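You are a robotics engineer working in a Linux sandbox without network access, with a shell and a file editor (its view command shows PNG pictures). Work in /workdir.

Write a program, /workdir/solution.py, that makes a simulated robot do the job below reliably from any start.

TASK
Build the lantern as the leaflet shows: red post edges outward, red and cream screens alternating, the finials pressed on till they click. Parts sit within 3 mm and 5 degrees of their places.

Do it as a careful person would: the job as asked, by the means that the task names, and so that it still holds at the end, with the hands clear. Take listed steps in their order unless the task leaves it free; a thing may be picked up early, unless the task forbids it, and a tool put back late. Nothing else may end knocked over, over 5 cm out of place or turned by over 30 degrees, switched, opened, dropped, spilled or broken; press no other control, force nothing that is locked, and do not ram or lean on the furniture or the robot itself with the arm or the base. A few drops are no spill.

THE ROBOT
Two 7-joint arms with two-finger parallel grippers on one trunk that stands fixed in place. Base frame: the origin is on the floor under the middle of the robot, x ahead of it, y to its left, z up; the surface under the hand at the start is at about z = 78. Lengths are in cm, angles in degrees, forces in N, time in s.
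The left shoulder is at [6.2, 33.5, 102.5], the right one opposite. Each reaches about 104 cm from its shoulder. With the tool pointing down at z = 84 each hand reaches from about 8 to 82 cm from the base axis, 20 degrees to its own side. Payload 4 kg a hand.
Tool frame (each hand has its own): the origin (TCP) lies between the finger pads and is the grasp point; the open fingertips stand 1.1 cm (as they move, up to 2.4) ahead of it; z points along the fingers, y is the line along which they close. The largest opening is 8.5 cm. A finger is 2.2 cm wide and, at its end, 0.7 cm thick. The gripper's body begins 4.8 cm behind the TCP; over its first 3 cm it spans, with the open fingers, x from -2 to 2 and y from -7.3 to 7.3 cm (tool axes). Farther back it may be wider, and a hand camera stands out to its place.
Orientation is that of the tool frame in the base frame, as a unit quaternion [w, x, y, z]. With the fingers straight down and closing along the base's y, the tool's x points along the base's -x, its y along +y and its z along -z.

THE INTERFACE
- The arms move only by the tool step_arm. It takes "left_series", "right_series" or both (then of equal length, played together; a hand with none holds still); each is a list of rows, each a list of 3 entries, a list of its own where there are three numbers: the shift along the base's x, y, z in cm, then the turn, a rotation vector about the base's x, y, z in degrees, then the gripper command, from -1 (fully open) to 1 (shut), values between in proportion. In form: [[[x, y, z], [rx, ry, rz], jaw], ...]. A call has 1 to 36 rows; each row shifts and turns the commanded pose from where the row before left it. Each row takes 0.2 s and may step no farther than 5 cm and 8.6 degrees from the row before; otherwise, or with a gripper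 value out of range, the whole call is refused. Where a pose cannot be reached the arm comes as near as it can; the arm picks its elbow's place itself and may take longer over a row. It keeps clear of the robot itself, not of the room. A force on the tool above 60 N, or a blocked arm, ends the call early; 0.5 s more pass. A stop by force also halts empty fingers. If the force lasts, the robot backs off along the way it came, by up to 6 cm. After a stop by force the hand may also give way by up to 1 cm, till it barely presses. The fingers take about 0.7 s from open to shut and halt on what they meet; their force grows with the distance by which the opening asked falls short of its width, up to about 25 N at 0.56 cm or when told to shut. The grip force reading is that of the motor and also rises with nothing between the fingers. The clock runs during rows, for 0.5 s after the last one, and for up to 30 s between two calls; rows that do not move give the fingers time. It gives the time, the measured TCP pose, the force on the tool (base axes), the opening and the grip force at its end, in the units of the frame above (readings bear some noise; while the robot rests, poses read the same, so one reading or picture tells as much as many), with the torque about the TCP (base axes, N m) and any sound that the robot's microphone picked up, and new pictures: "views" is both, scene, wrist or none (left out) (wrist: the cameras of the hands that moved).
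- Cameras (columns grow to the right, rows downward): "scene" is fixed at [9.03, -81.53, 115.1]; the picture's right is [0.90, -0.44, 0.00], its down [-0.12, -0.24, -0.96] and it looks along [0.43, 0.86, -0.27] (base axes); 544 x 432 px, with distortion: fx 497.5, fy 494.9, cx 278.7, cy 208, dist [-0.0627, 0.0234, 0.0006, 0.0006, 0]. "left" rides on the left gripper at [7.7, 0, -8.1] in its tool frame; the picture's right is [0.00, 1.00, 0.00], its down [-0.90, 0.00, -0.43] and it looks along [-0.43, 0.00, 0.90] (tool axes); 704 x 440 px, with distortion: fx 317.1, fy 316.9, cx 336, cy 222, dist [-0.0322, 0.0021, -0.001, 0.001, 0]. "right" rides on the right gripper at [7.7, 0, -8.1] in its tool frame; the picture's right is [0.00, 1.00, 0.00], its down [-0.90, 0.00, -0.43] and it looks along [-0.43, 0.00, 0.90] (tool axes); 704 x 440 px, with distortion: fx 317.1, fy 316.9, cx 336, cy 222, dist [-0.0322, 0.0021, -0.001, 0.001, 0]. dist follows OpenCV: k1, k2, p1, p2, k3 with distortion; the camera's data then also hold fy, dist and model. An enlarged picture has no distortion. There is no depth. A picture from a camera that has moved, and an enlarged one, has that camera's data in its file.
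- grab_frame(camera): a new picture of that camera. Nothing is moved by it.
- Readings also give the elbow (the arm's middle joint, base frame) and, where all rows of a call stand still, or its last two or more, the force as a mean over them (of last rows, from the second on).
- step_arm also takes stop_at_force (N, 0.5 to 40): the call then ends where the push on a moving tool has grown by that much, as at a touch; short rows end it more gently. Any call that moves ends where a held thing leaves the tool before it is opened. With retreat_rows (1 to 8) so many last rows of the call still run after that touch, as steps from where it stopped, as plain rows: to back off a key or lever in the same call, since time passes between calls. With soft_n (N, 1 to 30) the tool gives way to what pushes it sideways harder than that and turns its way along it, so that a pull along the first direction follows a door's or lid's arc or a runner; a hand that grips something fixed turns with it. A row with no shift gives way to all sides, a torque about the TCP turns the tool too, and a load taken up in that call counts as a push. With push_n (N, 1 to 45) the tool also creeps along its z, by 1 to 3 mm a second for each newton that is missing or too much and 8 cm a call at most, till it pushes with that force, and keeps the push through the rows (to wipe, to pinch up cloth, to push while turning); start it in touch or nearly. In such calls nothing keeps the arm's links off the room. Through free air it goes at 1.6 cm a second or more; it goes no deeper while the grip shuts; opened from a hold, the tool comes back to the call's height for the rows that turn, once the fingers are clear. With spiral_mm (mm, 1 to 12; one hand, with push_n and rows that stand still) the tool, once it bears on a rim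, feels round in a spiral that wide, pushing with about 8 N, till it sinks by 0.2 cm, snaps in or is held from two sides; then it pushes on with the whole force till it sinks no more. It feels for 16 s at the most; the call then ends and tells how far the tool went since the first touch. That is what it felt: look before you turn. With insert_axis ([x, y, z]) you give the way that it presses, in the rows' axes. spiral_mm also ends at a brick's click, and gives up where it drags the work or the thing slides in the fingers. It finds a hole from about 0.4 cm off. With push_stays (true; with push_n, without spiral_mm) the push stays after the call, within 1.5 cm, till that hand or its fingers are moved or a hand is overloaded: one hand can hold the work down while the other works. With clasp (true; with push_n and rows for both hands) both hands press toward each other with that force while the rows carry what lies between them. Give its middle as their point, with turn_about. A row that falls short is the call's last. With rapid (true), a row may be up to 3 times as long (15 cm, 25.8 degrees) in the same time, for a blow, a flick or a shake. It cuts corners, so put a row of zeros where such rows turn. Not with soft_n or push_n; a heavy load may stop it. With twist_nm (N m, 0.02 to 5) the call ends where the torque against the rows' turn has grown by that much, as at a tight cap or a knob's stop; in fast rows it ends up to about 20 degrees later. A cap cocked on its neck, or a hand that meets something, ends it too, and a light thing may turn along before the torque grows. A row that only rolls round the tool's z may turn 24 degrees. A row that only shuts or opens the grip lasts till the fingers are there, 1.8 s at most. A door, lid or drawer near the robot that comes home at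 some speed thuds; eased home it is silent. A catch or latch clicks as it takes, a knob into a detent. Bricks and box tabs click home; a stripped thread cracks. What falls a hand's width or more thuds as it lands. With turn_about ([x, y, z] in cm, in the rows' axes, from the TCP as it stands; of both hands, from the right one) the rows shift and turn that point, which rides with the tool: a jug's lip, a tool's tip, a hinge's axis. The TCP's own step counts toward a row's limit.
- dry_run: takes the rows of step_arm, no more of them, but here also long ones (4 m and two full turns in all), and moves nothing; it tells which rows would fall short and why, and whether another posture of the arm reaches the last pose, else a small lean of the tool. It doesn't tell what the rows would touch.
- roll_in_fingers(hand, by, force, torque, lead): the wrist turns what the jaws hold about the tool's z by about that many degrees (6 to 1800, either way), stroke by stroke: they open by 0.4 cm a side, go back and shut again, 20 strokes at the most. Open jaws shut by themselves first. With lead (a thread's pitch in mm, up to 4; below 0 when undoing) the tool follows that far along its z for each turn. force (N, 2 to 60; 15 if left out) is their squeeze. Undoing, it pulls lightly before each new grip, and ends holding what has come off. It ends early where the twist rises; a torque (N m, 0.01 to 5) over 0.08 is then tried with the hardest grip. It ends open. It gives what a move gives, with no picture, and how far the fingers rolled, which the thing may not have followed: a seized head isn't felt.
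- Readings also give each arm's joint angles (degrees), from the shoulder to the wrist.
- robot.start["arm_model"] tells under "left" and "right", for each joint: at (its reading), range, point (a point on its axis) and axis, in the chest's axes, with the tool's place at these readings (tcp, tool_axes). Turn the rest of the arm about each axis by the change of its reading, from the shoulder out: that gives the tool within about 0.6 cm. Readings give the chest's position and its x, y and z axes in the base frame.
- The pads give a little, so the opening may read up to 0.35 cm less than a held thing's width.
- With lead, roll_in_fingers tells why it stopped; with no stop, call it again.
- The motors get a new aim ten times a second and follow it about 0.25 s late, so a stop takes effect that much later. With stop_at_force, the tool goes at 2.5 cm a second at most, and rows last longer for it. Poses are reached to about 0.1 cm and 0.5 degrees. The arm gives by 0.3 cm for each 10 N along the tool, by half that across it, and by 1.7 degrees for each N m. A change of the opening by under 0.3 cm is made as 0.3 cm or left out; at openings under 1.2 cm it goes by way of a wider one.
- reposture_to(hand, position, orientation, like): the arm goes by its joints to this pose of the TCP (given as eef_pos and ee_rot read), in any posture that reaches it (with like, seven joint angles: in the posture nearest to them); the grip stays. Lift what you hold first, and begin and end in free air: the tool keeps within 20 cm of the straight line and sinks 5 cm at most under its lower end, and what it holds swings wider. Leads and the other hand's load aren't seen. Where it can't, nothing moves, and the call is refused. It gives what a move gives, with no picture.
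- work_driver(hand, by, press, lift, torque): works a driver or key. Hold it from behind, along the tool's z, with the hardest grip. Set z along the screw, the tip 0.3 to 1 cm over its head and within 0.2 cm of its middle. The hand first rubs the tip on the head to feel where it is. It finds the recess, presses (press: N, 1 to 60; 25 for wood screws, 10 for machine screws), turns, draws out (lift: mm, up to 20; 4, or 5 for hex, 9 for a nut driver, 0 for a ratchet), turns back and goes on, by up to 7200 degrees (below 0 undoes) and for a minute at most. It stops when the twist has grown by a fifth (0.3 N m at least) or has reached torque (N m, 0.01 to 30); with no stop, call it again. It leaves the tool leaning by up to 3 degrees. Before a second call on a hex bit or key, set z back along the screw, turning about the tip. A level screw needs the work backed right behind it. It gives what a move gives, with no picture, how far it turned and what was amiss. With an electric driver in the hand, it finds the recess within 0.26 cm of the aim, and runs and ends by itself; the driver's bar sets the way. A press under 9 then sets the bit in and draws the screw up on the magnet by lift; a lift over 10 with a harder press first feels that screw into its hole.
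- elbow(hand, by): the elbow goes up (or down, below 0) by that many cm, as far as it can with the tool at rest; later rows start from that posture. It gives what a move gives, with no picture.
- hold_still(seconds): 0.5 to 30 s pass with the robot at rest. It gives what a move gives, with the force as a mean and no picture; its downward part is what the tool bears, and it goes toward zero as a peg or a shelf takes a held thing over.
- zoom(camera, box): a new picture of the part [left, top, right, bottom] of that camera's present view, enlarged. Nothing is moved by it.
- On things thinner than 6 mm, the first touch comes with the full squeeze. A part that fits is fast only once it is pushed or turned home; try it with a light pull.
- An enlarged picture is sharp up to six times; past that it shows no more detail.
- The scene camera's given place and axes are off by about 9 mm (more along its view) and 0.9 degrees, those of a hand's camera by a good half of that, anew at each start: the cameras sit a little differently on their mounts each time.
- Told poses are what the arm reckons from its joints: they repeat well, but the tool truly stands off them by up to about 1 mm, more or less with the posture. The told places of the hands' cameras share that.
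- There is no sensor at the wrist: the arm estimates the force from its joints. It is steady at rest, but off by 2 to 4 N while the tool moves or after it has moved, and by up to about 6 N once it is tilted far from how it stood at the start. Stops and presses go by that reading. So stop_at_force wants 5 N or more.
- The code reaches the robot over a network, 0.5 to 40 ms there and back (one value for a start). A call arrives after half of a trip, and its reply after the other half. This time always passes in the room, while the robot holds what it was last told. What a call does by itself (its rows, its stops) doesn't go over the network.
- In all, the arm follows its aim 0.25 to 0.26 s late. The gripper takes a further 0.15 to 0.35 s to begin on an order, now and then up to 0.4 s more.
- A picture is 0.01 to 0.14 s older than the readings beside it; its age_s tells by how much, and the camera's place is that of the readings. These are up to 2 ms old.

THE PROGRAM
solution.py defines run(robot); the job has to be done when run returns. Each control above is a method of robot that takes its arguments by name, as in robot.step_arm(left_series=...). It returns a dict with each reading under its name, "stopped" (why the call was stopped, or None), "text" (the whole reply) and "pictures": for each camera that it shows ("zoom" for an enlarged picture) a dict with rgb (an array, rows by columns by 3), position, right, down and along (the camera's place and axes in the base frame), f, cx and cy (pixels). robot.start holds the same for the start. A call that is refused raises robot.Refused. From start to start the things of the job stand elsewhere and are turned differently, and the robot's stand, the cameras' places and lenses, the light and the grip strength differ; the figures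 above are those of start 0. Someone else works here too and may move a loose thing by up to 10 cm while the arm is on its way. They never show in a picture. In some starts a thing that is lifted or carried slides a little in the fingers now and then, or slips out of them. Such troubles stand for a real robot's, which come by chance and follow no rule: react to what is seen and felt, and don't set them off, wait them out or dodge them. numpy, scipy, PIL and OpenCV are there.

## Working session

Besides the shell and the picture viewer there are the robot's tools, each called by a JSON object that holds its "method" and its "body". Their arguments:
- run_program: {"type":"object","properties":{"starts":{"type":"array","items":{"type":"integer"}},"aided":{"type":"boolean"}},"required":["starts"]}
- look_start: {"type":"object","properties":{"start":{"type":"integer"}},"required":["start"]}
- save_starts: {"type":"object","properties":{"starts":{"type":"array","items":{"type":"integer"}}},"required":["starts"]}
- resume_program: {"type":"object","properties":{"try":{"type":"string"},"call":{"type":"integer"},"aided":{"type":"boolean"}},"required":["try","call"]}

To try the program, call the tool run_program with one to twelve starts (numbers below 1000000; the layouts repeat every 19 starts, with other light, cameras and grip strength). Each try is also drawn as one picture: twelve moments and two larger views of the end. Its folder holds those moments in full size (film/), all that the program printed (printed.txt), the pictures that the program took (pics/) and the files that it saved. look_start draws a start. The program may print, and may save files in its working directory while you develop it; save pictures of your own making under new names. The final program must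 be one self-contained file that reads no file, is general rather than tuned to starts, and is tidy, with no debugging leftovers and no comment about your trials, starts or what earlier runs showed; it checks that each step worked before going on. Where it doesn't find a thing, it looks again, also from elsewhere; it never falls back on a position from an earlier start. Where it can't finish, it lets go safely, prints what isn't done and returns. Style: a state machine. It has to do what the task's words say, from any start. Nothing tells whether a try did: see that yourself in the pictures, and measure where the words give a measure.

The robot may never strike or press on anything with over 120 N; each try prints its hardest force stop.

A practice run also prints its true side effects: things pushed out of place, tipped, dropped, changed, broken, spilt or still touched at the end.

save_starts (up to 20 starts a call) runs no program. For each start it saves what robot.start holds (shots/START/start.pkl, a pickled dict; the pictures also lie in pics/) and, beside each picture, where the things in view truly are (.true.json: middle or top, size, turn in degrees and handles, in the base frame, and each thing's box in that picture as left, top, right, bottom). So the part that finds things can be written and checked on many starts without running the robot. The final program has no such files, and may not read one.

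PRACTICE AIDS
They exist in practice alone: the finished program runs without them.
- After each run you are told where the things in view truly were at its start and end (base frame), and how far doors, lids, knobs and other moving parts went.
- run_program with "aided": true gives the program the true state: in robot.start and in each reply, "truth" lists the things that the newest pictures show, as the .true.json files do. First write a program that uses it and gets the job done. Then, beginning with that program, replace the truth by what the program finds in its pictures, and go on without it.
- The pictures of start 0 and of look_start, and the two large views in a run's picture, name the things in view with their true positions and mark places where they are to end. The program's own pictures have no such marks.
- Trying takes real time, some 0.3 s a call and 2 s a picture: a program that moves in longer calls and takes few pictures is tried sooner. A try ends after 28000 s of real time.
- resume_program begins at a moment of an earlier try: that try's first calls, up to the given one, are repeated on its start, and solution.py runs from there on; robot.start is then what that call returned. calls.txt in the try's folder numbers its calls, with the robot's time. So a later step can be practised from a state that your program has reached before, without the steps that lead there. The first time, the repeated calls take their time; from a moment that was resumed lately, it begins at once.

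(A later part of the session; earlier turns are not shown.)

```bash
cd /workdir && cp dev/solution_030.py solution.py; n=$(grep -n "left the tool" runs/031_start101/log.txt | head -1 | cut -d: -f1); sed -n "$((n-3)),\$p" runs/031_start101/log.txt | grep -vE "^  #[0-9]+ (t[0-9]+ step|grab|zoom)|fit_racked" | cut -c1-200 | head -30; echo ======; n=$(grep -n "left the tool" runs/031_start105/log.txt | head -1 | cut -d: -f1); sed -n "$((n-3)),\$p" runs/031_start105/log.txt | grep -vE "^  #[0-9]+ (grab|zoom)|fit_racked" | cut -c1-210 | head -90
```

```text
== CARRY #177 t272 real463 post@120 
!! SETBACK the part slipped out of the fingers
== RECOVER #179 t276 real466 post@120 
== NEXT #179 t276 real466 post@120 
== CHOOSE #179 t276 real466 post@120 
      spot_racked [] [(None, -91)]
      fit_loose [] 0.49 POST [44.39 16.08 79.68] az1 ln1.8 ERR[ 0.05  0.23 -2.17] tyaw-133.0 ttilt0
      fit_loose [] 0.58 POST [39.87  9.01 77.91] az91 ln85.9 ERR[-4.66 -0.66 -9.62] tyaw-133.0 ttilt0
      fit_loose [] 0.29 POST [43.35 15.26 84.44] az24 ln115.1 ERR[ 4.08  1.62 -6.43] tyaw-133.0 ttilt0
      fit_loose [] 0.34 POST [44.2  17.88 81.88] az-78 ln85.5 ERR[ 1.04 -4.12 -5.61] tyaw-133.0 ttilt0
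      spot_fallen [] []
      spot_racked [] [(None, -91)]
      fit_loose [] 0.59 POST [44.7  15.76 78.24] az1 ln2.1 ERR[ 0.03  0.03 -3.62] tyaw-133.0 ttilt0
      fit_loose [] 0.58 POST [40.42  9.05 79.16] az90 ln88.8 ERR[-4.11 -0.6  -8.72] tyaw-133.0 ttilt0
      fit_loose [] 0.36 POST [44.03 17.04 81.72] az-114 ln6.5 ERR[-0.79  1.79 -0.17] tyaw-133.0 ttilt0
      fit_loose [] 0.38 POST [45.28 13.96 87.24] az110 ln132.1 ERR[-0.73  2.5  -4.95] tyaw-133.0 ttilt0
      spot_fallen [] []
      spot_racked [] [(None, -91)]
      fit_loose [] 0.59 POST [44.32 15.8  79.12] az-135 ln0.3 ERR[-0.01  0.02 -2.73] tyaw-133.0 ttilt0
      fit_loose [] 0.58 POST [39.63  8.96 78.53] az89 ln87.1 ERR[-4.74 -0.71 -9.13] tyaw-133.0 ttilt0
      fit_loose [] 0.36 POST [52.53 22.84 77.88] az-138 ln68.4 ERR[ 3.84  2.97 -8.02] tyaw-133.0 ttilt0
      fit_loose [] 0.31 POST [44.25 16.06 86.92] az169 ln139.1 ERR[-4.25  1.   -5.82] tyaw-133.0 ttilt0
      spot_fallen [] []
      spot_racked [] [(None, -91)]
      fit_loose [] 0.78 POST [26.65 25.88 77.99] az-90 ln90.4 ERR[-16.43  -7.57  -8.83] tyaw-90.0 ttilt0
      fit_loose [] 0.36 POST [41.57  1.23 87.41] az12 ln131.7 ERR[-9.58  3.91 -3.65] tyaw31.0 ttilt0
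      fit_loose [] 0.37 POST [49.02  2.6  78.64] az-120 ln22.5 ERR[-8.66  5.81 -2.59] tyaw31.0 ttilt0
      fit_loose [] 0.36 POST [43.82  9.63 85.96] az91 ln103.1 ERR[-0.64 -0.21 -3.69] tyaw-133.0 ttilt0
      spot_fallen [] []
      spot_racked [] [(None, -91)]
======
  #177 t275 step l 1  [69.89, 20.15, 90.38] F [-0.9, 2.0, 0.4] o 1.72 
  #178 t277 step l 6 {'stop_at_force': 25} [69.85, 20.16, 92.97] F [1.4, 1.2, -0.8] o 1.72 
== CARRY #178 t277 real444 post@120 
  #180 t281 step l 31  [60.99, 13.09, 100.2] F [-0.7, 1.0, 0.4] o 0.0 ['heard: thud', 'stopped in row 15 (left hand): the held thing left the tool; the commanded pose is now the measured one']
!! SETBACK the part slipped out of the fingers
== RECOVER #180 t281 real448 post@120 
== NEXT #180 t281 real448 post@120 
== CHOOSE #180 t281 real448 post@120 
  #181 t282 step l 1  [60.99, 13.08, 100.21] F [-0.2, 1.4, 0.9] o 8.52 
  #183 t285 step l 10  [64.75, 14.49, 103.28] F [-1.9, 1.9, 0.3] o 8.52 
  #186 t289 step l 18  [68.85, 20.28, 104.47] F [-0.4, 3.6, 0.6] o 8.52 
  #189 t294 step l 18  [67.56, 27.55, 103.26] F [-0.4, 1.9, 0.3] o 8.52 
      spot_racked [] [(None, -90)]
      fit_loose [] 0.67 POST [57.52 28.12 78.75] az-59 ln90.1 ERR[ 0.6  -0.4  -2.77] tyaw31.0 ttilt90
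      fit_loose [] 0.61 POST [63.41 17.99 80.76] az118 ln82.1 ERR[0.22 0.22 0.11] tyaw31.0 ttilt90
      fit_loose [] 0.67 POST [60.95  9.01 79.83] az90 ln91.1 ERR[ 0.65 -7.94 -1.79] tyaw31.0 ttilt90
      spot_fallen [] []
  #191 t310 step l 1  [67.56, 27.53, 103.27] F [-0.5, 1.8, 0.4] o 8.52 
  #193 t312 step l 7  [52.28, 22.58, 103.32] F [-1.4, 3.0, 0.1] o 8.52 
  #196 t317 step l 18  [56.65, 13.76, 104.33] F [-0.3, 2.3, 0.3] o 8.52 
  #199 t321 step l 18  [50.83, 12.97, 104.3] F [-1.0, 1.1, -0.4] o 8.52 
      spot_racked [] [(None, -90)]
      fit_loose [] 0.69 POST [63.51 17.95 81.32] az121 ln88.8 ERR[0.04 0.07 0.15] tyaw31.0 ttilt90
      fit_loose [] 0.55 POST [60.54  8.97 79.44] az91 ln95.3 ERR[ 0.17 -8.   -2.47] tyaw31.0 ttilt90
      spot_fallen [] [(None, 'POST [63.51 17.95 81.32] az121 ln88.8 ERR[0.04 0.07 0.15] tyaw31.0 ttilt90')]
== TAKE #200 t321 real516 post@120 POST [63.51 17.95 81.32] az121 ln88.8 ERR[0.04 0.07 0.15] tyaw31.0 ttilt90 tool [61.86 20.64 83.52] fingers [-0.01  0.02 -1.  ] cost 0.0 direct False
  #202 t339 step l 13  [61.97, 20.47, 90.52] F [0.3, 2.9, -0.1] o 3.4 
      fit_loose [] 0.85 POST [63.53 17.93 81.49] az121 ln89.2 ERR[0.05 0.05 0.09] tyaw31.0 ttilt90
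      confirm [] POST [63.53 17.93 81.49] az121 ln89.2 ERR[0.05 0.05 0.09] tyaw31.0 ttilt90 moved [ 0.02 -0.02  0.17]
!! SETBACK the post lies otherwise than it seemed
== RECOVER #204 t339 real533 post@120 
== NEXT #204 t339 real533 post@120 
== CHOOSE #204 t339 real533 post@120 
== TAKE #204 t339 real533 post@120 POST [63.53 17.93 81.49] az121 ln89.2 ERR[0.05 0.05 0.09] tyaw31.0 ttilt90 tool [61.74 20.56 83.24] fingers [-0.01  0.01 -1.  ] cost 0.0 direct False
  #206 t342 step l 2  [61.85, 20.47, 90.27] F [0.1, 2.3, 0.7] o 3.4 
      fit_loose [] 0.82 POST [63.54 17.94 81.47] az121 ln89.0 ERR[0.05 0.06 0.09] tyaw31.0 ttilt90
      confirm [] POST [63.54 17.94 81.47] az121 ln89.0 ERR[0.05 0.06 0.09] tyaw31.0 ttilt90 moved [ 0.01  0.01 -0.02]
  #209 t345 step l 2  [61.76, 20.5, 90.26] F [-0.3, 2.6, 0.4] o 3.4 
  #210 t349 step l 12 {'stop_at_force': 8.0} [61.75, 20.53, 83.25] F [-0.4, 0.4, -0.1] o 3.4 
  #211 t351 step l 1  [61.75, 20.52, 83.28] F [-0.3, 0.4, 0.5] o 1.84 
  #212 t353 step l 6 {'stop_at_force': 25} [61.74, 20.53, 85.89] F [-0.3, 2.4, 0.3] o 1.84 
== HANDOVER #212 t353 real548 post@120 
  #214 t355 step r 8  [39.03, -40.98, 110.42] F [-1.4, 0.0, -0.6] o 8.48 
  #216 t362 step l 29  [36.0, -13.96, 97.94] F [-1.4, 3.2, -1.3] o 1.84 
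  #219 t367 step r 24  [35.95, -22.28, 108.87] F [1.8, -0.8, -0.1] o 3.4 
      fit_loose [] 0.75 POST [ 35.73 -13.77  94.5 ] az149 ln31.6 ERR[-0.08  0.09  0.09] tyaw150.0 ttilt31
  #222 t370 step r 3  [35.78, -22.64, 108.79] F [1.2, -0.1, 0.0] o 3.4 
  #223 t374 step r 11 {'stop_at_force': 8.0} [35.82, -18.98, 102.78] F [1.9, 1.7, 0.7] o 3.4 
  #224 t375 step r 1  [35.83, -18.99, 102.79] F [2.3, 1.8, 0.8] o 1.72 
  #225 t376 step l 1  [36.02, -13.96, 97.95] F [-1.7, 3.5, -0.7] o 3.32 
  #226 t378 step l 4  [35.97, -7.92, 101.42] F [-2.2, 3.1, -1.6] o 3.28 
== CARRY #226 t378 real584 post@120 
  #228 t380 step l 11  [44.46, 23.58, 108.29] F [-1.5, 3.2, -0.8] o 8.48 
  #230 t384 step r 13  [49.66, 4.27, 97.16] F [0.1, 0.1, 0.2] o 1.72 
== ALIGN #230 t384 real593 post@120 
      see_load [0.61] ('POST [49.73  4.48 87.37] az104 ln0.2 ERR[0.05 0.04 0.02] tyaw105.0 ttilt1', 'fall 0.00', 'slid', array([ 0.09, -0.03, -0.02]), array([-0.07, -0.  , -0.3 ]))
      refit_base [0.79] (True, 'BASE [51.5 -3.5 80.7] az-16 ln0.0 ERR[-0.2   0.    0.05] tyaw104.0 ttilt0')
     TRUE SLIDE 0.00
== INSERT #234 t384 real599 post@120 
  #235 t386 step r 2  [49.49, 4.13, 97.2] F [0.2, -0.3, -0.8] o 1.72 
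  #236 t389 step r 9 {'stop_at_force': 8.0} [49.45, 4.07, 92.81] F [-1.1, -0.3, 1.2] o 1.72 
      lower [] h 2.32 foot [-0.01  0.03]
  #237 t391 step r 12 {'stop_at_force': 6.0} [49.46, 4.07, 92.0] F [-1.1, -0.3, 2.2] o 1.72 ["stopped in row 9 (right hand): the force on the tool changed by as much as was asked; the commanded pose now lies on
      lower [] h 1.51 foot [-0.    0.03]
  #238 t393 step r 5 {'stop_at_force': 30} [49.41, 4.07, 94.38] F [-0.2, 0.2, 1.4] o 1.72 
      withdraw [] MISS 1 sunk 0.00 falls {np.float64(0.01): np.float64(0.0), np.float64(1.51): 0.1}
== CARRY #238 t393 real610 post@120 
  #240 t396 step r 9  [49.45, 4.1, 97.2] F [1.8, 0.6, 1.9] o 1.72 
== ALIGN #240 t396 real613 post@120 
      see_load [0.61] ('POST [49.48  4.24 87.4 ] az104 ln0.2 ERR[0.12 0.04 0.05] tyaw105.0 ttilt1', 'fall 0.01', 'slid', array([ 0.08, -0.03, -0.01]), array([-0.08, -0.  , -0.28]))
      refit_base [0.78] (True, 'BASE [51.54 -3.5  80.7 ] az-16 ln0.0 ERR[-0.16 -0.    0.05] tyaw104.0 ttilt0')
     TRUE SLIDE 0.00
== INSERT #243 t396 real618 post@120 
  #244 t398 step r 2  [49.54, 4.03, 97.19] F [1.6, 0.6, 1.7] o 1.72 
  #245 t401 step r 9 {'stop_at_force': 8.0} [49.54, 4.06, 92.77] F [1.4, 0.3, 0.7] o 1.72 
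      lower [] h 2.27 foot [-0.   -0.05]
  #246 t403 step r 12 {'stop_at_force': 6.0} [49.56, 4.12, 92.0] F [-0.1, 0.0, 0.2] o 1.72 ["stopped in row 10 (right hand): the force on the tool changed by as much as was asked; the commanded pose now lies on
      lower [] h 1.50 foot [0.02 0.01]
  #247 t405 step r 5 {'stop_at_force': 30} [49.54, 4.12, 94.39] F [1.5, -0.9, -0.5] o 1.72 
      withdraw [] MISS 2 sunk 0.01 falls {np.float64(0.01): np.float64(0.0), np.float64(1.51): 0.1}
== CARRY #247 t405 real631 post@120 
  #249 t407 step r 9  [49.45, 4.09, 97.19] F [-0.2, -1.9, 0.8] o 1.72 
== ALIGN #249 t407 real634 post@120 
      see_load [0.59] ('POST [49.54  4.31 87.39] az104 ln0.2 ERR[0.16 0.06 0.04] tyaw105.0 ttilt1', 'fall 0.01', 'slid', array([ 0.11, -0.04, -0.01]), array([-0.1 , -0.  , -0.24]))
      refit_base [0.79] (True, 'BASE [51.52 -3.49 80.7 ] az-16 ln0.0 ERR[-0.18  0.01  0.05] tyaw104.0 ttilt0')
     TRUE SLIDE 0.00
== INSERT #252 t407 real639 post@120 
  #253 t409 step r 2  [49.51, 4.13, 97.16] F [0.2, -2.3, 0.8] o 1.72 
  #254 t412 step r 9 {'stop_at_force': 8.0} [49.49, 4.05, 92.74] F [-1.3, 0.8, 0.5] o 1.72 
      lower [] h 2.24 foot [0.03 0.01]
```

```bash
cd /workdir && sed -n 1,266p src/e_parts.py | sed -n '1,48p;150,266p'
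```

```text
# ------------------------------------------------------------ how each kind of part is handled

class Grasp:
    """A way to take a part: the tool's pose in the part's frame, and the openings."""

    def __init__(self, tip, fingers, closing, width, spare, cost=0.0):
        self.tool = Pose(tip - fingertip(width) * fingers,
                         np.column_stack([np.cross(closing, fingers), closing, fingers]))
        self.width, self.gap, self.cost = width, min(width + spare, OPEN), cost
        self.narrowest = width      # the opening if the part turns in the grip
        self.direct = True          # fit for setting the part in, not just for moving it
        self.sag = 0.0              # how far the part could slide toward its foot and still be held


X, Y, Z = np.eye(3)
UPRIGHT = 3.5           # how far a part leans at most as it stands properly in its rack


def both_ways(tip, fingers, closing, *rest, direct=True, sag=0.0):
    """A grasp, and the same with the camera on the other side.  To set a part in, the camera
    must not be on the side of its foot."""
    grasps = [Grasp(tip, fingers, sign * closing, *rest) for sign in (1, -1)]
    for grasp in grasps:
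        grasp.direct, grasp.sag = direct and grasp.tool.R[2, 0] > -0.3, sag
    return grasps


def tipped(fingers, toward, angle):
    return math.cos(math.radians(angle)) * fingers + math.sin(math.radians(angle)) * toward


def pad_dip(angle):
    """How far a pad's corner lies under the middle of its tip when the fingers are tipped."""
    return 1.1 * abs(math.sin(math.radians(angle)))


class Kind:
    """A kind of part.  Heights are those of the part over its seat."""

    name, shape, hand = "", None, "left"
    entry = hover = 0.0     # where it begins to go in; where it waits and is looked at
    sag = 0.0               # how far it could slide down and still be held from above
    ledges = ()             # where it can come to rest other than in its seat
    approach = 0.9          # from how far over the entry it may meet something
    release = -0.4          # how far down the hand heads with it
    home = 0.75             # under this height it is in
    stand_back = 0.0        # how far beside its seat it is looked at, for a plain background
    lift = 3.0              # what frees it from where it lay
        return grasps + [grasp for slant in range(-75, 76, 15) for grasp in self.by_the_ends(slant)]

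    def by_the_ends(self, slant):
        """Grasps that close at that angle to a lying finial's axis, to get it out of a tight place.
        At a slant it may swing round between the pads."""
        closing, across, grasps = tipped(Z, Y, slant), tipped(Y, -Z, slant), []
        extent = np.vstack(cones(self.shape.profiles[0][0])) @ closing
        middle = (extent.min() + extent.max()) / 2 * closing + across[2] * FINIAL_HEIGHT / 2 * across
        for tilt, aside in itertools.product((0, 20, -20, 35, -35), (0, 0.5, -0.5)):
            tip = middle + (0.15 - FINIAL_RADIUS + pad_dip(tilt)) * X + (aside + tilt / 100) * across
            cost = 2 + abs(tilt) / 40 + abs(aside) + (4 + abs(math.sin(math.radians(2 * slant))) if slant else 0)
            grasps += both_ways(tip, tipped(-X, across, tilt), closing, np.ptp(extent), 0.9, cost, direct=False)
        for grasp in grasps:
            grasp.narrowest = 2 * FINIAL_RADIUS
        return grasps

    def likeness(self, light, red, yellow):
        return ramp(yellow, 0.1, 0.3) * ramp(red, 0.45, 0.3) * ramp(light, -1.9, -1.4)


class TallKind(Kind):
    """A part that stands in a rack.  One that has fallen over is taken near its foot and handed
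    to the other hand, which takes it by its top."""

    centre = Pose()         # the middle of its body
    astray = ()             # first guesses at one that has fallen back into the rack, from its place there
    leaning = ()            # how far off those may be

    def fits(self, part, views, others, scale):
        """A fit for each way in which it may stand or lie about there."""
        raise NotImplementedError

    def merit(self, fitted):
        """A fit's agreement, and half as much for colours that are as they should be."""
        raise NotImplementedError

    def best_of(self, fits):
        hopeful = sorted((each.search(1.0) for each in fits), key=self.merit)[-8:]
        return max((each.polish() for each in hopeful), key=self.merit)

    def fit_loose(self, part, views, others, scale=1.0):
        best = self.best_of(self.fits(part, views, others, scale))
        return best.thing, best.score

    def fit_racked(self, place, views, others):
        """The part at that place of the rack, upright or as it may have fallen back into it."""
        best = self.best_of(self.fits(place, views, others, 1.0))
        if self.merit(best) < 1:
            fits = [Fit(place.at(place.pose @ shift), views, self.leaning, others).search(1.0) for shift in self.astray]
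            astray = self.best_of(fits)
            best = astray if astray.score > 0.65 and self.merit(astray) > self.merit(best) + 0.15 else best
        return best.thing, best.score

    @staticmethod
    def by_the_side(tip, down, width, spare, cost, end=-1):
        """Grasps on a fallen part, the camera toward that end of it."""
        closing = np.cross(down, end * Z)
        grasps = [Grasp(tip - pad_dip(tilt) * down, tipped(down, Z, tilt), closing, width, spare, cost + abs(tilt) / 20)
                  for tilt in (0, 20, -20)]
        for grasp in grasps:
            grasp.direct = False
        return grasps


class Post(TallKind):
    name, shape = "post", POST
    entry, hover, sag, lift, gate, height = TENON, 6.7, 4.6, 2.6, 7.0, POST_BODY + PIN
    ledges, centre = (TENON,), Pose([-0.13, 0, POST_BODY / 2])
    astray, leaning = (Pose(), Pose().spun(180)), (0.25, 0.25, 0.3, 7, 7, 4)

    def fits(self, part, views, others, scale):
        if part.pose.lean < UPRIGHT:
            return [Fit(part.at(part.pose.spun(yaw)), views, (0.15, 0.15, 0.03, 0.3, 0.3, 2), others)
                    for yaw in (0, 180)]
        slack = [*scale * vec(0.15, 0.15, 0.35, 1.2, 1.2), 10]
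        frames = [(part.pose @ self.centre @ Pose(R=turn([flip, 0, 0]))).spun(roll)
                  for flip in (0, 180) for roll in range(0, 360, 30)]
        return [Fit(part.at(frame @ self.centre.inv()), views, slack, others, frame)
                for frame in frames if frame.lean < 155]

    def merit(self, fitted):
        part, shares = fitted.thing, []
        line = part.pose @ np.linspace([0.7, 0, 1], [0.7, 0, POST_BODY - 0.5], 30)
        for view in fitted.views:
            colours = view.colours(line + 0.12 * unit(view.eye - line), [*fitted.others, part])
            shares += list(colours[:, 0] > 2 * colours[:, 1] + 15)
        return fitted.score + 0.5 * (np.mean(shares) if len(shares) > 8 else 0.3)

    def focus(self, part):
        return part.pose @ [0, 0, POST_BODY - 0.5], 7.0

    def grasps(self, part):
        grasps = both_ways(vec(-0.13, 0, POST_BODY - self.sag), -Z, X, 1.73, 1.6, sag=self.sag)
        if part.pose.lean > 25:
            down, body = -unit(part.pose.R[2] * [1, 1, 0]), POST.prisms[0].corners
            across = body @ np.cross(down, Z)
            tip = (across.min() + across.max()) / 2 * np.cross(down, Z) + ((body @ down).max() - 0.4) * down
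            for along, (spare, cost) in itertools.product((3.2, 1.6, 4.6), ((1.4, 0), (0.6, 3))):
                grasps += self.by_the_side(tip + along * Z, down, np.ptp(across), spare, cost + abs(along - 3.2) / 2)
        for grasp in grasps:
            grasp.narrowest = 1.73
        return grasps

    @staticmethod
    def likeness(plan, wood):
        """Narrow dark streaks on yellow wood: whichever way up it lies, its red edge or a groove shows so."""
        light, _, yellow = tint(cv2.morphologyEx(plan.rgb, cv2.MORPH_CLOSE, disc(1 / plan.cell)), wood)
        darker = light - tint(plan.rgb, wood)[0]
        return ramp(darker, 0.12, 0.4) * ramp(yellow, 0, 0.15) * ramp(light, -1.3, -0.9) * plan.valid

    def fallen(self, views, wood, middle, others):
        """First guesses at the posts that lie round the middle."""
        plans = [Plan(view, TABLE_Z + 2, *area_round(middle, 35), 0.15, others) for view in views]
        lines = find_lines([(plan, self.likeness(plan, wood)) for plan in plans], POST_BODY)
        return [Thing(POST, pose.raised(-0.7) @ self.centre.inv()) for merit, pose in lines[:4] if merit > 0.25]
```

```bash
cd /workdir && grep -nE "lower|MISS|see_load|refit_base|== (CHECK|TAKE|HANDOVER|FINISH)|SETBACK|is_seated|confirm" runs/031_start105/log.txt | awk -F: '$1>330' | cut -c1-190 | sed -n 1,60p
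```

```text
332:      confirm [] POST [63.53 17.93 81.49] az121 ln89.2 ERR[0.05 0.05 0.09] tyaw31.0 ttilt90 moved [ 0.02 -0.02  0.17]
333:!! SETBACK the post lies otherwise than it seemed
337:== TAKE #204 t339 real533 post@120 POST [63.53 17.93 81.49] az121 ln89.2 ERR[0.05 0.05 0.09] tyaw31.0 ttilt90 tool [61.74 20.56 83.24] fingers [-0.01  0.01 -1.  ] cost 0.0 direct False
342:      confirm [] POST [63.54 17.94 81.47] az121 ln89.0 ERR[0.05 0.06 0.09] tyaw31.0 ttilt90 moved [ 0.01  0.01 -0.02]
347:== HANDOVER #212 t353 real548 post@120 
368:      see_load [0.61] ('POST [49.73  4.48 87.37] az104 ln0.2 ERR[0.05 0.04 0.02] tyaw105.0 ttilt1', 'fall 0.00', 'slid', array([ 0.09, -0.03, -0.02]), array([-0.07, -0.  , -0.3 ]))
369:      refit_base [0.79] (True, 'BASE [51.5 -3.5 80.7] az-16 ln0.0 ERR[-0.2   0.    0.05] tyaw104.0 ttilt0')
374:      lower [] h 2.32 foot [-0.01  0.03]
376:      lower [] h 1.51 foot [-0.    0.03]
378:      withdraw [] MISS 1 sunk 0.00 falls {np.float64(0.01): np.float64(0.0), np.float64(1.51): 0.1}
385:      see_load [0.61] ('POST [49.48  4.24 87.4 ] az104 ln0.2 ERR[0.12 0.04 0.05] tyaw105.0 ttilt1', 'fall 0.01', 'slid', array([ 0.08, -0.03, -0.01]), array([-0.08, -0.  , -0.28]))
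386:      refit_base [0.78] (True, 'BASE [51.54 -3.5  80.7 ] az-16 ln0.0 ERR[-0.16 -0.    0.05] tyaw104.0 ttilt0')
391:      lower [] h 2.27 foot [-0.   -0.05]
393:      lower [] h 1.50 foot [0.02 0.01]
395:      withdraw [] MISS 2 sunk 0.01 falls {np.float64(0.01): np.float64(0.0), np.float64(1.51): 0.1}
402:      see_load [0.59] ('POST [49.54  4.31 87.39] az104 ln0.2 ERR[0.16 0.06 0.04] tyaw105.0 ttilt1', 'fall 0.01', 'slid', array([ 0.11, -0.04, -0.01]), array([-0.1 , -0.  , -0.24]))
403:      refit_base [0.79] (True, 'BASE [51.52 -3.49 80.7 ] az-16 ln0.0 ERR[-0.18  0.01  0.05] tyaw104.0 ttilt0')
408:      lower [] h 2.24 foot [0.03 0.01]
410:      lower [] h 1.50 foot [0.04 0.04]
412:      withdraw [] MISS 3 sunk 0.01 falls {np.float64(0.01): np.float64(0.0), np.float64(1.51): 0.1}
419:      see_load [0.6] ('POST [49.56  4.24 87.33] az104 ln0.1 ERR[ 0.11  0.01 -0.02] tyaw105.0 ttilt1', 'fall 0.01', 'slid', array([ 0.13, -0.03, -0.01]), array([-0.07, -0.  , -0.24]))
420:      refit_base [0.8] (True, 'BASE [51.52 -3.52 80.7 ] az-16 ln0.0 ERR[-0.18 -0.02  0.05] tyaw104.0 ttilt0')
425:      lower [] h 2.29 foot [-0.09 -0.02]
427:      lower [] h 1.51 foot [-0.08 -0.02]
429:      withdraw [] MISS 4 sunk 0.01 falls {np.float64(0.02): np.float64(0.0), np.float64(1.52): 0.1}
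436:      see_load [0.58] ('POST [49.49  4.3  87.36] az104 ln0.0 ERR[0.12 0.07 0.01] tyaw105.0 ttilt1', 'fall 0.02', 'slid', array([ 0.11, -0.03, -0.01]), array([-0.09, -0.  , -0.23]))
437:      refit_base [0.8] (True, 'BASE [51.5  -3.51 80.7 ] az-16 ln0.0 ERR[-0.2  -0.01  0.05] tyaw104.0 ttilt0')
442:      lower [] h 2.23 foot [ 0.1  -0.03]
444:      lower [] h 1.48 foot [ 0.1  -0.07]
446:      withdraw [] MISS 5 sunk 0.02 falls {np.float64(-0.0): np.float64(0.0), np.float64(1.5): 0.1}
453:      see_load [0.58] ('POST [49.54  4.24 87.42] az104 ln0.1 ERR[ 0.17  0.01 -0.03] tyaw104.0 ttilt1', 'fall -0.00', 'slid', array([ 0.11, -0.03, -0.02]), array([-0.06, -0.  , -0.25]))
454:      refit_base [0.79] (True, 'BASE [51.51 -3.52 80.7 ] az-16 ln0.0 ERR[-0.19 -0.02  0.05] tyaw104.0 ttilt0')
459:      lower [] h 2.26 foot [-0.09  0.11]
461:      lower [] h 1.50 foot [-0.03  0.12]
463:      withdraw [] MISS 6 sunk -0.00 falls {np.float64(-0.0): np.float64(0.0), np.float64(1.5): 0.1}
470:      see_load [0.59] ('POST [49.5   4.25 87.38] az104 ln0.3 ERR[0.15 0.05 0.03] tyaw104.0 ttilt2', 'fall -0.00', 'slid', array([ 0.12, -0.02, -0.02]), array([-0.08, -0.01, -0.27]))
471:      refit_base [0.79] (True, 'BASE [51.52 -3.51 80.7 ] az-16 ln0.0 ERR[-0.18 -0.01  0.05] tyaw104.0 ttilt0')
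476:      lower [] h 2.34 foot [-0.08 -0.16]
478:      lower [] h 1.52 foot [-0.06 -0.13]
480:      withdraw [] MISS 7 sunk -0.00 falls {np.float64(0.03): np.float64(0.0), np.float64(1.53): 0.1}
487:      see_load [0.55] ('POST [49.55  4.25 87.35] az104 ln0.3 ERR[ 0.17 -0.02 -0.  ] tyaw105.0 ttilt2', 'fall 0.03', 'slid', array([ 0.09, -0.01,  0.01]), array([-0.14, -0.01, -0.22]))
488:      refit_base [0.79] (True, 'BASE [51.53 -3.54 80.7 ] az-16 ln0.0 ERR[-0.17 -0.04  0.05] tyaw104.0 ttilt0')
493:      lower [] h 2.24 foot [0.08 0.12]
495:      lower [] h 1.45 foot [0.15 0.15]
497:      withdraw [] MISS 8 sunk 0.03 falls {np.float64(-0.02): np.float64(0.0), np.float64(1.48): 0.1}
504:      see_load [0.5] ('POST [49.6   4.16 87.46] az104 ln0.1 ERR[0.14 0.04 0.01] tyaw104.0 ttilt2', 'fall -0.02', 'slid', array([ 0.15, -0.02, -0.04]), array([-0.08, -0.01, -0.27]))
505:      refit_base [0.79] (True, 'BASE [51.51 -3.52 80.7 ] az-16 ln0.0 ERR[-0.19 -0.02  0.05] tyaw104.0 ttilt0')
510:      lower [] h 2.26 foot [-0.2   0.03]
512:      lower [] h 1.53 foot [-0.15  0.03]
514:      withdraw [] MISS 9 sunk -0.02 falls {np.float64(0.02): np.float64(0.0), np.float64(1.52): 0.1}
521:      see_load [0.5] ('POST [49.43  4.2  87.3 ] az104 ln0.2 ERR[ 0.17 -0.01 -0.05] tyaw104.0 ttilt2', 'fall 0.02', 'slid', array([ 0.15, -0.02,  0.  ]), array([-0.14, -0.01, -0.26]))
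522:      refit_base [0.79] (True, 'BASE [51.5  -3.53 80.7 ] az-16 ln0.0 ERR[-0.2  -0.03  0.05] tyaw104.0 ttilt0')
527:      lower [] h 2.20 foot [ 0.13 -0.18]
529:      lower [] h 1.48 foot [ 0.16 -0.18]
531:      withdraw [] MISS 10 sunk 0.02 falls {np.float64(0.01): np.float64(0.0), np.float64(1.51): 0.1}
538:      see_load [0.59] ('POST [48.99  4.07 87.4 ] az104 ln0.1 ERR[-0.29 -0.17 -0.05] tyaw104.0 ttilt2', 'fall 0.01', 'slid', array([-0.39, -0.01, -0.02]), array([-0.08, -0.01,  0.04]))
539:      refit_base [0.78] (True, 'BASE [51.52 -3.55 80.7 ] az-16 ln0.0 ERR[-0.18 -0.05  0.05] tyaw104.0 ttilt0')
544:      lower [] h 2.31 foot [-0.04  0.24]
546:      lower [] h 1.50 foot [0.   0.25]
548:      withdraw [] MISS 11 sunk 0.01 falls {np.float64(0.01): np.float64(0.0), np.float64(1.51): 0.1}
```

```bash
cd /workdir && n=$(grep -n "left the tool" runs/031_start101/log.txt | head -1 | cut -d: -f1); sed -n "$((n-2)),$((n+1))p" runs/031_start101/log.txt | cut -c1-200; grep -nE "slipped|SETBACK|spot_fallen \[\] \[\(|== (TAKE|CARRY)" runs/031_start101/log.txt | tail -14 | cut -c1-220; grep -n "#179" runs/031_start101/log.txt | head -2 | cut -c1-220; grep -n "def spot_fallen" -A34 src/f_bench.py; grep -n "def taking_cost" -B2 -A42 src/g_plan.py
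```

```text
  #177 t272 step l 6 {'stop_at_force': 25} [42.95, 20.17, 92.93] F [0.2, 2.5, 0.2] o 1.72 
== CARRY #177 t272 real463 post@120 
  #179 t276 step l 33  [44.93, 14.22, 100.24] F [1.7, 2.8, -0.3] o 0.0 ['stopped in row 14 (left hand): the held thing left the tool; the commanded pose is now the measured one']
!! SETBACK the part slipped out of the fingers
240:== TAKE #148 t231 real404 post@-120 POST [49.96 27.05 80.51] az-89 ln0.1 ERR[-0.03 -0.03  0.06] tyaw-90.0 ttilt0 tool [49.98 27.17 90.32] fingers [-0.  0. -1.] cost 0.0 direct True
250:== CARRY #156 t244 real419 post@-120 
276:== TAKE #169 t260 real446 post@120 POST [43.01 20.03 80.51] az-91 ln0.1 ERR[ 0.01 -0.03  0.06] tyaw-90.0 ttilt0 tool [43.01 20.17 90.32] fingers [-0. -0. -1.] cost 0.0 direct True
286:== CARRY #177 t272 real463 post@120 
288:!! SETBACK the part slipped out of the fingers
452:      spot_fallen [] [(None, 'POST [ 25.68 -37.69  78.79] az-1 ln89.3 ERR[-17.17 -24.23  -8.21] tyaw-89.0 ttilt0')]
454:== TAKE #273 t537 real852 post@120 POST [42.96 27.03 80.51] az-91 ln0.1 ERR[-0.04 -0.05  0.06] tyaw-90.0 ttilt0 tool [42.96 27.14 90.33] fingers [-0.  0. -1.] cost 0.0 direct True
464:== CARRY #281 t550 real865 post@120 
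482:== CARRY #291 t566 real888 post@120 
508:!! SETBACK no post can be taken
528:      spot_fallen [] [(None, 'POST [50.82  7.15 78.82] az-157 ln90.0 ERR[0.21 0.11 0.14] tyaw113.0 ttilt90')]
529:!! SETBACK no post can be taken
549:      spot_fallen [] [(None, 'POST [50.82  7.17 78.95] az-157 ln90.7 ERR[0.21 0.14 0.19] tyaw113.0 ttilt90')]
550:!! SETBACK no post can be taken
287:  #179 t276 step l 33  [44.93, 14.22, 100.24] F [1.7, 2.8, -0.3] o 0.0 ['stopped in row 14 (left hand): the held thing left the tool; the commanded pose is now the measured one']
289:== RECOVER #179 t276 real466 post@120 
167:    def spot_fallen(self, kind, views, wood):
168-        """Notes the posts or screens that have fallen over."""
169-        if self.lacks(kind):
170-            others, middle = self.things(), np.mean([view.eye for view in views], axis=0)
171-            standing = [thing for thing in others if thing.shape not in (POST_TRAY, BASE)]
172-            finds = [kind.fit_loose(guess, views, others, 2.5) for guess in kind.fallen(views, wood, middle, standing)]
173-            solid = [thing for thing in others if thing.shape is not SCREEN_TRAY]
174-            for part, score in sorted(finds, key=lambda each: -each[1]):
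175-                if score > 0.62 and clearance(part.balls, [Pose()], solid)[0] > -0.7:
176-                    self.note(part, views, others)
177-
178-    def spot_ring(self, views):
179-        others = [thing for thing in self.things() if thing.shape is not SCREEN_TRAY]
180-        finds = []
181-        for rest in (RING_REST, BOARD, 0):
182-            ring = find_flat(RING, RING_LOOPS, TABLE_Z + rest + RING_THICK, RING_THICK, range(0, 60, 3), views, others)
183-            if ring:
184-                finds.append(RINGS.fit_loose(ring, views, others))
185-        if finds:
186-            self.loose.append(max(finds, key=lambda each: each[1])[0])
187-
188-    def likeness(self, kind, view, wood, middle, span, fineness):
189-        """A plan round the middle, and how much each cell of it looks like that kind of part."""
190-        others = [thing for thing in self.things() if thing.shape not in (POST_TRAY, SCREEN_TRAY, BASE)]
191-        plan = Plan(view, TABLE_Z + BOARD / 2 + kind.radius, *area_round(middle, span), kind.radius / fineness, others)
192-        if kind is FINIALS:
193-            plan.valid &= ~plan.behind(self.base)
194-        likeness = np.float32(kind.likeness(*tint(plan.rgb, wood)) * plan.valid)
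195-        return plan, cv2.morphologyEx(likeness, cv2.MORPH_CLOSE, disc(0.7 * fineness))
196-
197-    def spot_round(self, kind, arm):
198-        """Notes the candle or the finials in the arm's newest picture: blobs of the right
199-        colour and size, each then tried in an enlarged picture, standing and lying."""
200-        view = arm.latest
201-        plan, likeness = self.likeness(kind, view, arm.wood, view.eye, 30, 6)
32-
33-
34:def taking_cost(arm, part, grasp, obstacles, least=0.06):
35-    kind, pick = KIND_OF[part.shape], part.pose @ grasp.tool
36-    way = [pick] + [arm.within_reach(pick.backed(back)) for back in (1.2, kind.gate, STAND_OFF)]
37-    cost = grasp.cost + effort(arm, [pick], way[-1:])[0]
38-    if cost >= BARRED:
39-        return cost
40-    closing = np.vstack([hand_balls(grasp.gap), hand_balls(grasp.width)])
41-    tight = min(clearance(closing, [pick], obstacles)[0],
42-                clearance(hand_balls(grasp.gap), way, [*obstacles, part]).min())
43-    roomy = clearance(hand_balls(grasp.gap), [pose.raised(0.5) for pose in way], obstacles).min()
44-    hidden = 1 - arm.sees(way[-1], patch(kind.focus(part)[0], 0.6, kind.focus(part)[0][2]), obstacles)
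45-    return cost + BARRED * (tight < least) + 2 * ramp(roomy, 0.6, 0) + 3 * hidden
46-
47-
48-def placings(arm, kind, goal, load, gap, obstacles):
49-    """The tool's poses that put a part held in that way at the goal, and their costs."""
50-    poses = [goal.spun(yaw) @ load.inv() for yaw in range(0, 360, kind.symmetry)]
51-    low = [pose.raised(max(kind.release, 0)) for pose in poses]
52-    gaps = np.minimum(*(clearance(hand_balls(gap), each, obstacles)
53-                        for each in (low, [pose.backed(kind.gate) for pose in low])))
54-    return poses, effort(arm, poses, [pose.raised(kind.hover - kind.sag) for pose in poses]) + crowding(gaps, 0.05, 0.5)
55-
56-
57-def best_take(arm, parts, obstacles, goal=None, detour=6.0):
58-    """The cost, part and grasp of the easiest take, for setting the part at the goal if one is
59-    given; detour is the cost of having to lay it down and take it again."""
60-    options = [(detour if goal and not grasp.direct else 0, part, grasp)
61-               for part in parts for grasp in KIND_OF[part.shape].grasps(part)]
62-    best = (BARRED, None, None)
63-    for cost, part, grasp in sorted(options, key=lambda option: option[0] + option[2].cost):
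64-        if cost + grasp.cost >= best[0]:
65-            break
66-        others = [other for other in obstacles if other is not part]
67-        cost += taking_cost(arm, part, grasp, others)
68-        if goal and grasp.direct and cost < best[0]:
69-            cost += placings(arm, KIND_OF[part.shape], goal, grasp.tool.inv(), grasp.gap, others)[1].min()
70-        if cost < best[0]:
71-            best = (cost, part, grasp)
72-    return best
73-
74-
75-def meeting(giver, taker, goal, obstacles):
76-    """Where the giver should hold out its part, and the grasp in which the taker can set it at the goal."""
```

```bash
cd /workdir && grep -E "calibrate|gauge" runs/031_start105/log.txt | cut -c1-200; grep -E "refit_base|see_load" runs/031_start105/log.txt | sed -n 1,18p | cut -c1-170; grep -nE "lower|MISS|see_load|refit_base|== (CHECK|TAKE|HANDOVER|FINISH)|SETBACK|is_seated|confirm" runs/031_start105/log.txt | awk -F: '$1>548' | grep -vE "h 2\.[23]|refit" | cut -c1-190 | sed -n 1,50p
```

```text
      gauge [0.77] [ 0.41 -0.09 -0.1 ]
      gauge [0.8] [-0.66  0.17  0.62]
      gauge [0.85] [ 0.42 -0.09 -0.11]
      gauge [0.87] [ 0.26 -0.12 -0.28]
      gauge [0.87] [ 0.26 -0.11 -0.28]
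      calibrate [] ('mount', array([ 0.26, -0.11, -0.28]), array([-0.29,  1.29,  0.15]), 'wood', array([123.28, 108.48,  62.91], dtype=float32))
      gauge [0.89] [-0.64  0.19  0.64]
      gauge [0.9] [-0.6   0.24  0.69]
      gauge [0.9] [-0.6   0.25  0.69]
      calibrate [] ('mount', array([-0.6 ,  0.25,  0.69]), array([ 0.21, -0.41,  0.2 ]), 'wood', array([142.07, 126.3 ,  74.41], dtype=float32))
      refit_base [0.85] (True, 'BASE [68.05 -6.83 80.7 ] az-12 ln0.0 ERR[-0.15 -0.13  0.05] tyaw108.0 ttilt0')
      refit_base [0.87] (True, 'BASE [68.11 -6.64 80.7 ] az-12 ln0.0 ERR[-0.09  0.06  0.05] tyaw108.0 ttilt0')
      refit_base [0.94] (True, 'BASE [68.05 -6.74 80.7 ] az-12 ln0.0 ERR[-0.15 -0.04  0.05] tyaw108.0 ttilt0')
      refit_base [0.89] (True, 'BASE [51.58 -3.52 80.7 ] az-16 ln0.0 ERR[-0.12 -0.02  0.05] tyaw104.0 ttilt0')
      see_load [0.8] ('CANDLE [51.6  -3.54 84.66] az-136 ln0.4 ERR[-0.13 -0.04  0.01] tyaw-163.0 ttilt1', 'fall 0.00', 'slid', array([ 0.  , -0.  , -0.05]), array([-0.02,
      refit_base [0.9] (True, 'BASE [51.6  -3.52 80.7 ] az-16 ln0.0 ERR[-0.1  -0.02  0.05] tyaw104.0 ttilt0')
      refit_base [0.91] (True, 'BASE [51.63 -3.55 80.7 ] az-16 ln0.0 ERR[-0.07 -0.05  0.05] tyaw104.0 ttilt0')
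      see_load [0.77] ('POST [59.39 -5.74 87.43] az-16 ln0.2 ERR[0.07 0.02 0.08] tyaw-16.0 ttilt0', 'fall 0.00', 'slid', array([ 0.12,  0.02, -0.08]), array([-0.07,  0.01
      refit_base [0.76] (True, 'BASE [51.73 -3.49 80.7 ] az-16 ln0.0 ERR[0.03 0.01 0.05] tyaw104.0 ttilt0')
      refit_base [0.7] (True, 'BASE [51.65 -3.45 80.7 ] az-16 ln0.0 ERR[-0.05  0.05  0.05] tyaw104.0 ttilt0')
      see_load [0.71] ('POST [ 53.69 -11.21  87.41] az-76 ln0.1 ERR[-0.06  0.02 -0.04] tyaw-76.0 ttilt0', 'fall 0.00', 'slid', array([0.02, 0.03, 0.01]), array([-0.17,  0
      refit_base [0.69] (True, 'BASE [51.64 -3.48 80.7 ] az-16 ln0.0 ERR[-0.06  0.02  0.05] tyaw104.0 ttilt0')
      refit_base [0.63] (True, 'BASE [51.63 -3.48 80.7 ] az-16 ln0.0 ERR[-0.07  0.02  0.05] tyaw104.0 ttilt0')
      see_load [0.74] ('POST [57.3   2.1  87.35] az44 ln0.3 ERR[ 0.04  0.02 -0.  ] tyaw44.0 ttilt0', 'fall 0.00', 'slid', array([0.05, 0.01, 0.02]), array([-0.03, -0.  , 
      refit_base [0.74] (True, 'BASE [51.7  -3.46 80.7 ] az-16 ln0.0 ERR[0.   0.04 0.05] tyaw104.0 ttilt0')
      refit_base [0.74] (True, 'BASE [51.64 -3.49 80.7 ] az-15 ln0.0 ERR[-0.06  0.01  0.05] tyaw104.0 ttilt0')
      see_load [0.76] ('POST [45.89 -9.13 87.39] az-136 ln0.2 ERR[-0.    0.07  0.04] tyaw-136.0 ttilt0', 'fall 0.00', 'slid', array([-0.  ,  0.  , -0.03]), array([ 0.  , 
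      refit_base [0.7] (True, 'BASE [51.68 -3.43 80.7 ] az-16 ln0.0 ERR[-0.02  0.07  0.05] tyaw104.0 ttilt0')
555:      see_load [0.41] ('POST [50.    4.28 85.87] az104 ln0.1 ERR[ 0.12  0.05 -1.58] tyaw105.0 ttilt2', 'fall 1.51', 'slid', array([ 0.08, -0.03,  1.49]), array([ 0.02, -0.  , -0.19]))
563:      lower [] h 0.57 foot [-0.19 -0.15]
565:      lower [] h 0.00 foot [-0.14 -0.15]
570:== CHECK #340 t526 real839 post@120 
572:      is_seated [0.1] ('post', False)
575:      is_seated [0.22] ('post', False)
578:      is_seated [0.18] ('post', False)
579:!! SETBACK the post is not in its place
620:== TAKE #369 t580 real925 post@120 POST [69.96 13.03 80.51] az-90 ln0.1 ERR[-0.04  0.07  0.06] tyaw-90.0 ttilt0 tool [69.96 13.17 90.32] fingers [ 0. -0. -1.] cost 0.0 direct True
625:      confirm [] POST [70.03 13.02 80.52] az-91 ln0.2 ERR[0.05 0.05 0.07] tyaw-90.0 ttilt0 moved [ 0.07 -0.01  0.01]
637:      see_load [0.73] ('POST [49.58  4.21 87.44] az104 ln0.4 ERR[-0.02  0.02 -0.01] tyaw105.0 ttilt0', 'fall 0.00', 'slid', array([ 0.01, -0.04,  0.01]), array([-0.11, -0.  , -0.06]))
645:      lower [] h 1.51 foot [-0.2  -0.18]
647:      withdraw [] MISS 12 sunk 0.00 falls {np.float64(0.01): np.float64(0.0), np.float64(1.51): 0.1}
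654:      see_load [0.73] ('POST [49.69  4.37 87.36] az105 ln0.3 ERR[-0.01  0.07  0.01] tyaw105.0 ttilt0', 'fall 0.01', 'slid', array([ 0.01, -0.04,  0.02]), array([ 0.01,  0.  , -0.07]))
662:      lower [] h 1.51 foot [0.25 0.  ]
664:      withdraw [] MISS 13 sunk 0.01 falls {np.float64(0.02): np.float64(0.0), np.float64(1.52): 0.1}
671:      see_load [0.73] ('POST [49.66  4.34 87.41] az104 ln0.1 ERR[-0.01  0.01  0.06] tyaw105.0 ttilt0', 'fall 0.02', 'slid', array([ 0.02, -0.02,  0.02]), array([0.18, 0.01, 0.01]))
679:      lower [] h 1.51 foot [-0.16  0.2 ]
681:      withdraw [] MISS 14 sunk 0.02 falls {np.float64(0.03): np.float64(0.0), np.float64(1.53): 0.1}
688:      see_load [0.71] ('POST [49.63  4.28 87.35] az104 ln0.1 ERR[-0.05  0.04 -0.  ] tyaw105.0 ttilt0', 'fall 0.03', 'slid', array([-0.01, -0.03,  0.03]), array([0.19, 0.  , 0.03]))
696:      lower [] h 1.50 foot [-0.05 -0.27]
698:      withdraw [] MISS 15 sunk 0.03 falls {np.float64(0.02): np.float64(0.0), np.float64(1.52): 0.1}
705:      see_load [0.74] ('POST [49.64  4.31 87.41] az104 ln0.4 ERR[-0.    0.02 -0.04] tyaw104.0 ttilt0', 'fall 0.02', 'slid', array([ 0.01, -0.02,  0.02]), array([0.18, 0.  , 0.02]))
713:      lower [] h 1.50 foot [0.18 0.25]
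715:      withdraw [] MISS 16 sunk 0.02 falls {np.float64(0.02): np.float64(0.0), np.float64(1.52): 0.1}
722:      see_load [0.72] ('POST [49.73  4.3  87.38] az104 ln0.1 ERR[-0.04  0.06  0.03] tyaw105.0 ttilt0', 'fall 0.02', 'slid', array([ 0.  , -0.02,  0.02]), array([0.1 , 0.  , 0.02]))
730:      lower [] h 1.51 foot [-0.27 -0.09]
732:      withdraw [] MISS 17 sunk 0.02 falls {np.float64(0.03): np.float64(0.0), np.float64(1.53): 0.1}
739:      see_load [0.73] ('POST [49.65  4.3  87.36] az104 ln0.1 ERR[-0.03 -0.04  0.01] tyaw105.0 ttilt0', 'fall 0.03', 'slid', array([-0.01, -0.02,  0.03]), array([0.11, 0.  , 0.05]))
747:      lower [] h 1.50 foot [ 0.26 -0.23]
749:      withdraw [] MISS 18 sunk 0.03 falls {np.float64(0.02): np.float64(0.0), np.float64(1.52): 0.1}
756:      see_load [0.74] ('POST [49.64  4.36 87.39] az104 ln0.1 ERR[-0.04  0.02  0.03] tyaw105.0 ttilt0', 'fall 0.02', 'slid', array([ 0.  , -0.02,  0.02]), array([0.1 , 0.  , 0.04]))
764:      lower [] h 1.52 foot [-0.05  0.3 ]
766:!! SETBACK the post does not go in
774:      see_load [0.76] ('POST [49.6   4.31 87.39] az104 ln0.4 ERR[-0.04  0.06 -0.06] tyaw105.0 ttilt0', 'fall 0.03', 'slid', array([ 0.01, -0.02,  0.03]), array([0.18, 0.01, 0.05]))
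782:      lower [] h 1.46 foot [-0.14 -0.3 ]
784:!! SETBACK the post does not go in
792:      see_load [0.76] ('POST [49.62  4.26 87.42] az104 ln0.3 ERR[-0.03  0.   -0.03] tyaw105.0 ttilt0', 'fall -0.01', 'slid', array([ 0.01, -0.  , -0.  ]), array([ 0.08, -0.  ,  0.01]))
800:      lower [] h 1.53 foot [0.32 0.08]
802:!! SETBACK the post does not go in
810:      see_load [0.73] ('POST [49.69  4.27 87.38] az104 ln0.2 ERR[-0.    0.04  0.03] tyaw105.0 ttilt0', 'fall 0.02', 'slid', array([ 0.02, -0.  ,  0.02]), array([0.05, 0.  , 0.05]))
818:      lower [] h 1.52 foot [-0.28  0.09]
820:!! SETBACK the post does not go in
822:== FINISH #477 t745 real1123 post@120 
```

```bash
cd /workdir && cat /tmp/v14.py; cat dev/replay.py | head -70
```

```text
import sys; B=sys.argv[1:]; sys.argv=['x']
exec(open('/workdir/dev/replay.py').read())
d=B[0]; ims=[];labels=[]; start,calls,states=rec(d)
for n in eval(B[1]):
    if calls[n][0] not in('zoom','grab_frame'): print(n,calls[n][0]); continue
    p=list(calls[n][2]['pictures'].values())[0]; im=cv2.imdecode(np.frombuffer(p['rgb'],'uint8'),1); ims.append((255*(im/255)**.75).astype('uint8')); labels.append('#%d'%n)
sheet(ims,int(B[2]) if len(B)>2 else 3,labels=labels)
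"""replay.py RUN FROM TO [k] : replays a recorded run offline from the last saved state before call FROM; draws all fits made between calls FROM..TO"""
import sys,glob,pickle,os,numpy as np
from PIL import Image
exec(open('/workdir/dev/vl.py').read())
exec(compile(open('/workdir/src/z_debug.py').read(),'z_debug','exec'))
def load(d):
    f=open('/workdir/runs/%s/rec.pkl'%d,'rb'); start=pickle.load(f); calls={}; states=[]; n=0
    while True:
        try: r=pickle.load(f)
        except Exception: break
        if r[0]=='state': states.append(r[1:])
        elif r[0]=='resume': n=r[1]; calls[n]=('x',{},r[2][0]); states.append((n,r[2][1]))
        else: n+=1; calls[n]=r
    return start,calls,states
class End(BaseException): pass
class Fake:
    class Refused(Exception): pass
    def __init__(s,d,start,calls,last): s.d,s.start,s.calls,s.last=d,start,calls,last
    def __getattr__(s,name):
        def f(**a):
            n=_D.n
            if n>s.last or n not in s.calls: raise End
            nm,_,r=s.calls[n]
            if nm!=name: print('DIVERGED at',n,name,'vs',nm); raise End
            if isinstance(r,str): raise s.Refused(r)
            r=dict(r); r['pictures']={k:dict(v,rgb=cv2.imdecode(np.frombuffer(v['rgb'],'uint8'),1)) for k,v in r['pictures'].items()}
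            return r
        return f
def job_at(d,n,last=1e9):
    start,calls,states=load(d); robot=Fake(d,start,calls,last); ok=[s for s in states if s[0]<=n]
    if not ok: _D.n=0; job=Job(robot); st=State.SURVEY
    else:
        _D.n,blob=ok[-1]; job=Job.__new__(Job); job.rig=Rig(robot)
        job.rig.reading=[calls[k][2] for k in sorted(calls) if k<=_D.n and isinstance(calls[k][2],dict) and 'clock' in calls[k][2]][-1]; st=_restore(job,blob)
    _D.job=job; return job,st
def replay(d,a,b):
    job,st=job_at(d,a,b); out=[]
    _D.hook=lambda t,s,views,others: out.append((_D.n,t,s,views,others)) if _D.n>=a else None
    first=Job.survey
    if st is not State.SURVEY:
        def once(self): Job.survey=first; return st
        Job.survey=once
    try: job.run()
    except End: pass
    return job,out
_D.log=open('/tmp/replay.txt','w')
if __name__=='__main__' and len(sys.argv)>3 and sys.argv[0].endswith('replay.py'):
    job,out=replay(sys.argv[1],int(sys.argv[2]),int(sys.argv[3])); ims=[];labels=[]
    pick=eval(sys.argv[4]) if len(sys.argv)>4 else None
    for i,(n,t,s,views,others) in enumerate(out):
        print(i,n,_nm(t),round(s,2),_ps(t.pose))
        if pick is None or i in pick:
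            for v in views[-2:]: ims.append(draw(v,[t],others)); labels.append('%d #%d %s %.2f'%(i,n,_nm(t),s))
    sheet(ims[:8],2,labels=labels)
_cache={}
def rec(d):
    if d not in _cache: _cache.clear(); _cache[d]=load(d)
    return _cache[d]
def reading_at(d,n):
    start,calls,_=rec(d); return ([start]+[calls[k][2] for k in sorted(calls) if k<=n and isinstance(calls[k][2],dict) and 'clock' in calls[k][2]])[-1]
def state_at(d,n):
    start,calls,states=rec(d); job=Job.__new__(Job); job.rig=Rig(Fake(d,start,calls,0)); job.rig.reading=reading_at(d,n)
    _restore(job,[s for s in states if s[0]<=n][-1][1]); _D.job=job; return job
def view_at(job,d,n):
    name,a,r=rec(d)[1][n]; keep=job.rig.reading; job.rig.reading=reading_at(d,n); p=list(r['pictures'].values())[0]
    v=job.arms[a['camera']].view_of(dict(p,rgb=cv2.imdecode(np.frombuffer(p['rgb'],'uint8'),1))); job.rig.reading=keep; v.side=a['camera']; v.n=n; v.truth=r.get('truth'); return v
def pics_after(job,d,n):
    """the pictures taken after call n up to the next move"""
    calls=rec(d)[1]; out=[]; n+=1
    while n in calls and calls[n][0] in ('grab_frame','zoom'): out.append(view_at(job,d,n)); n+=1
```

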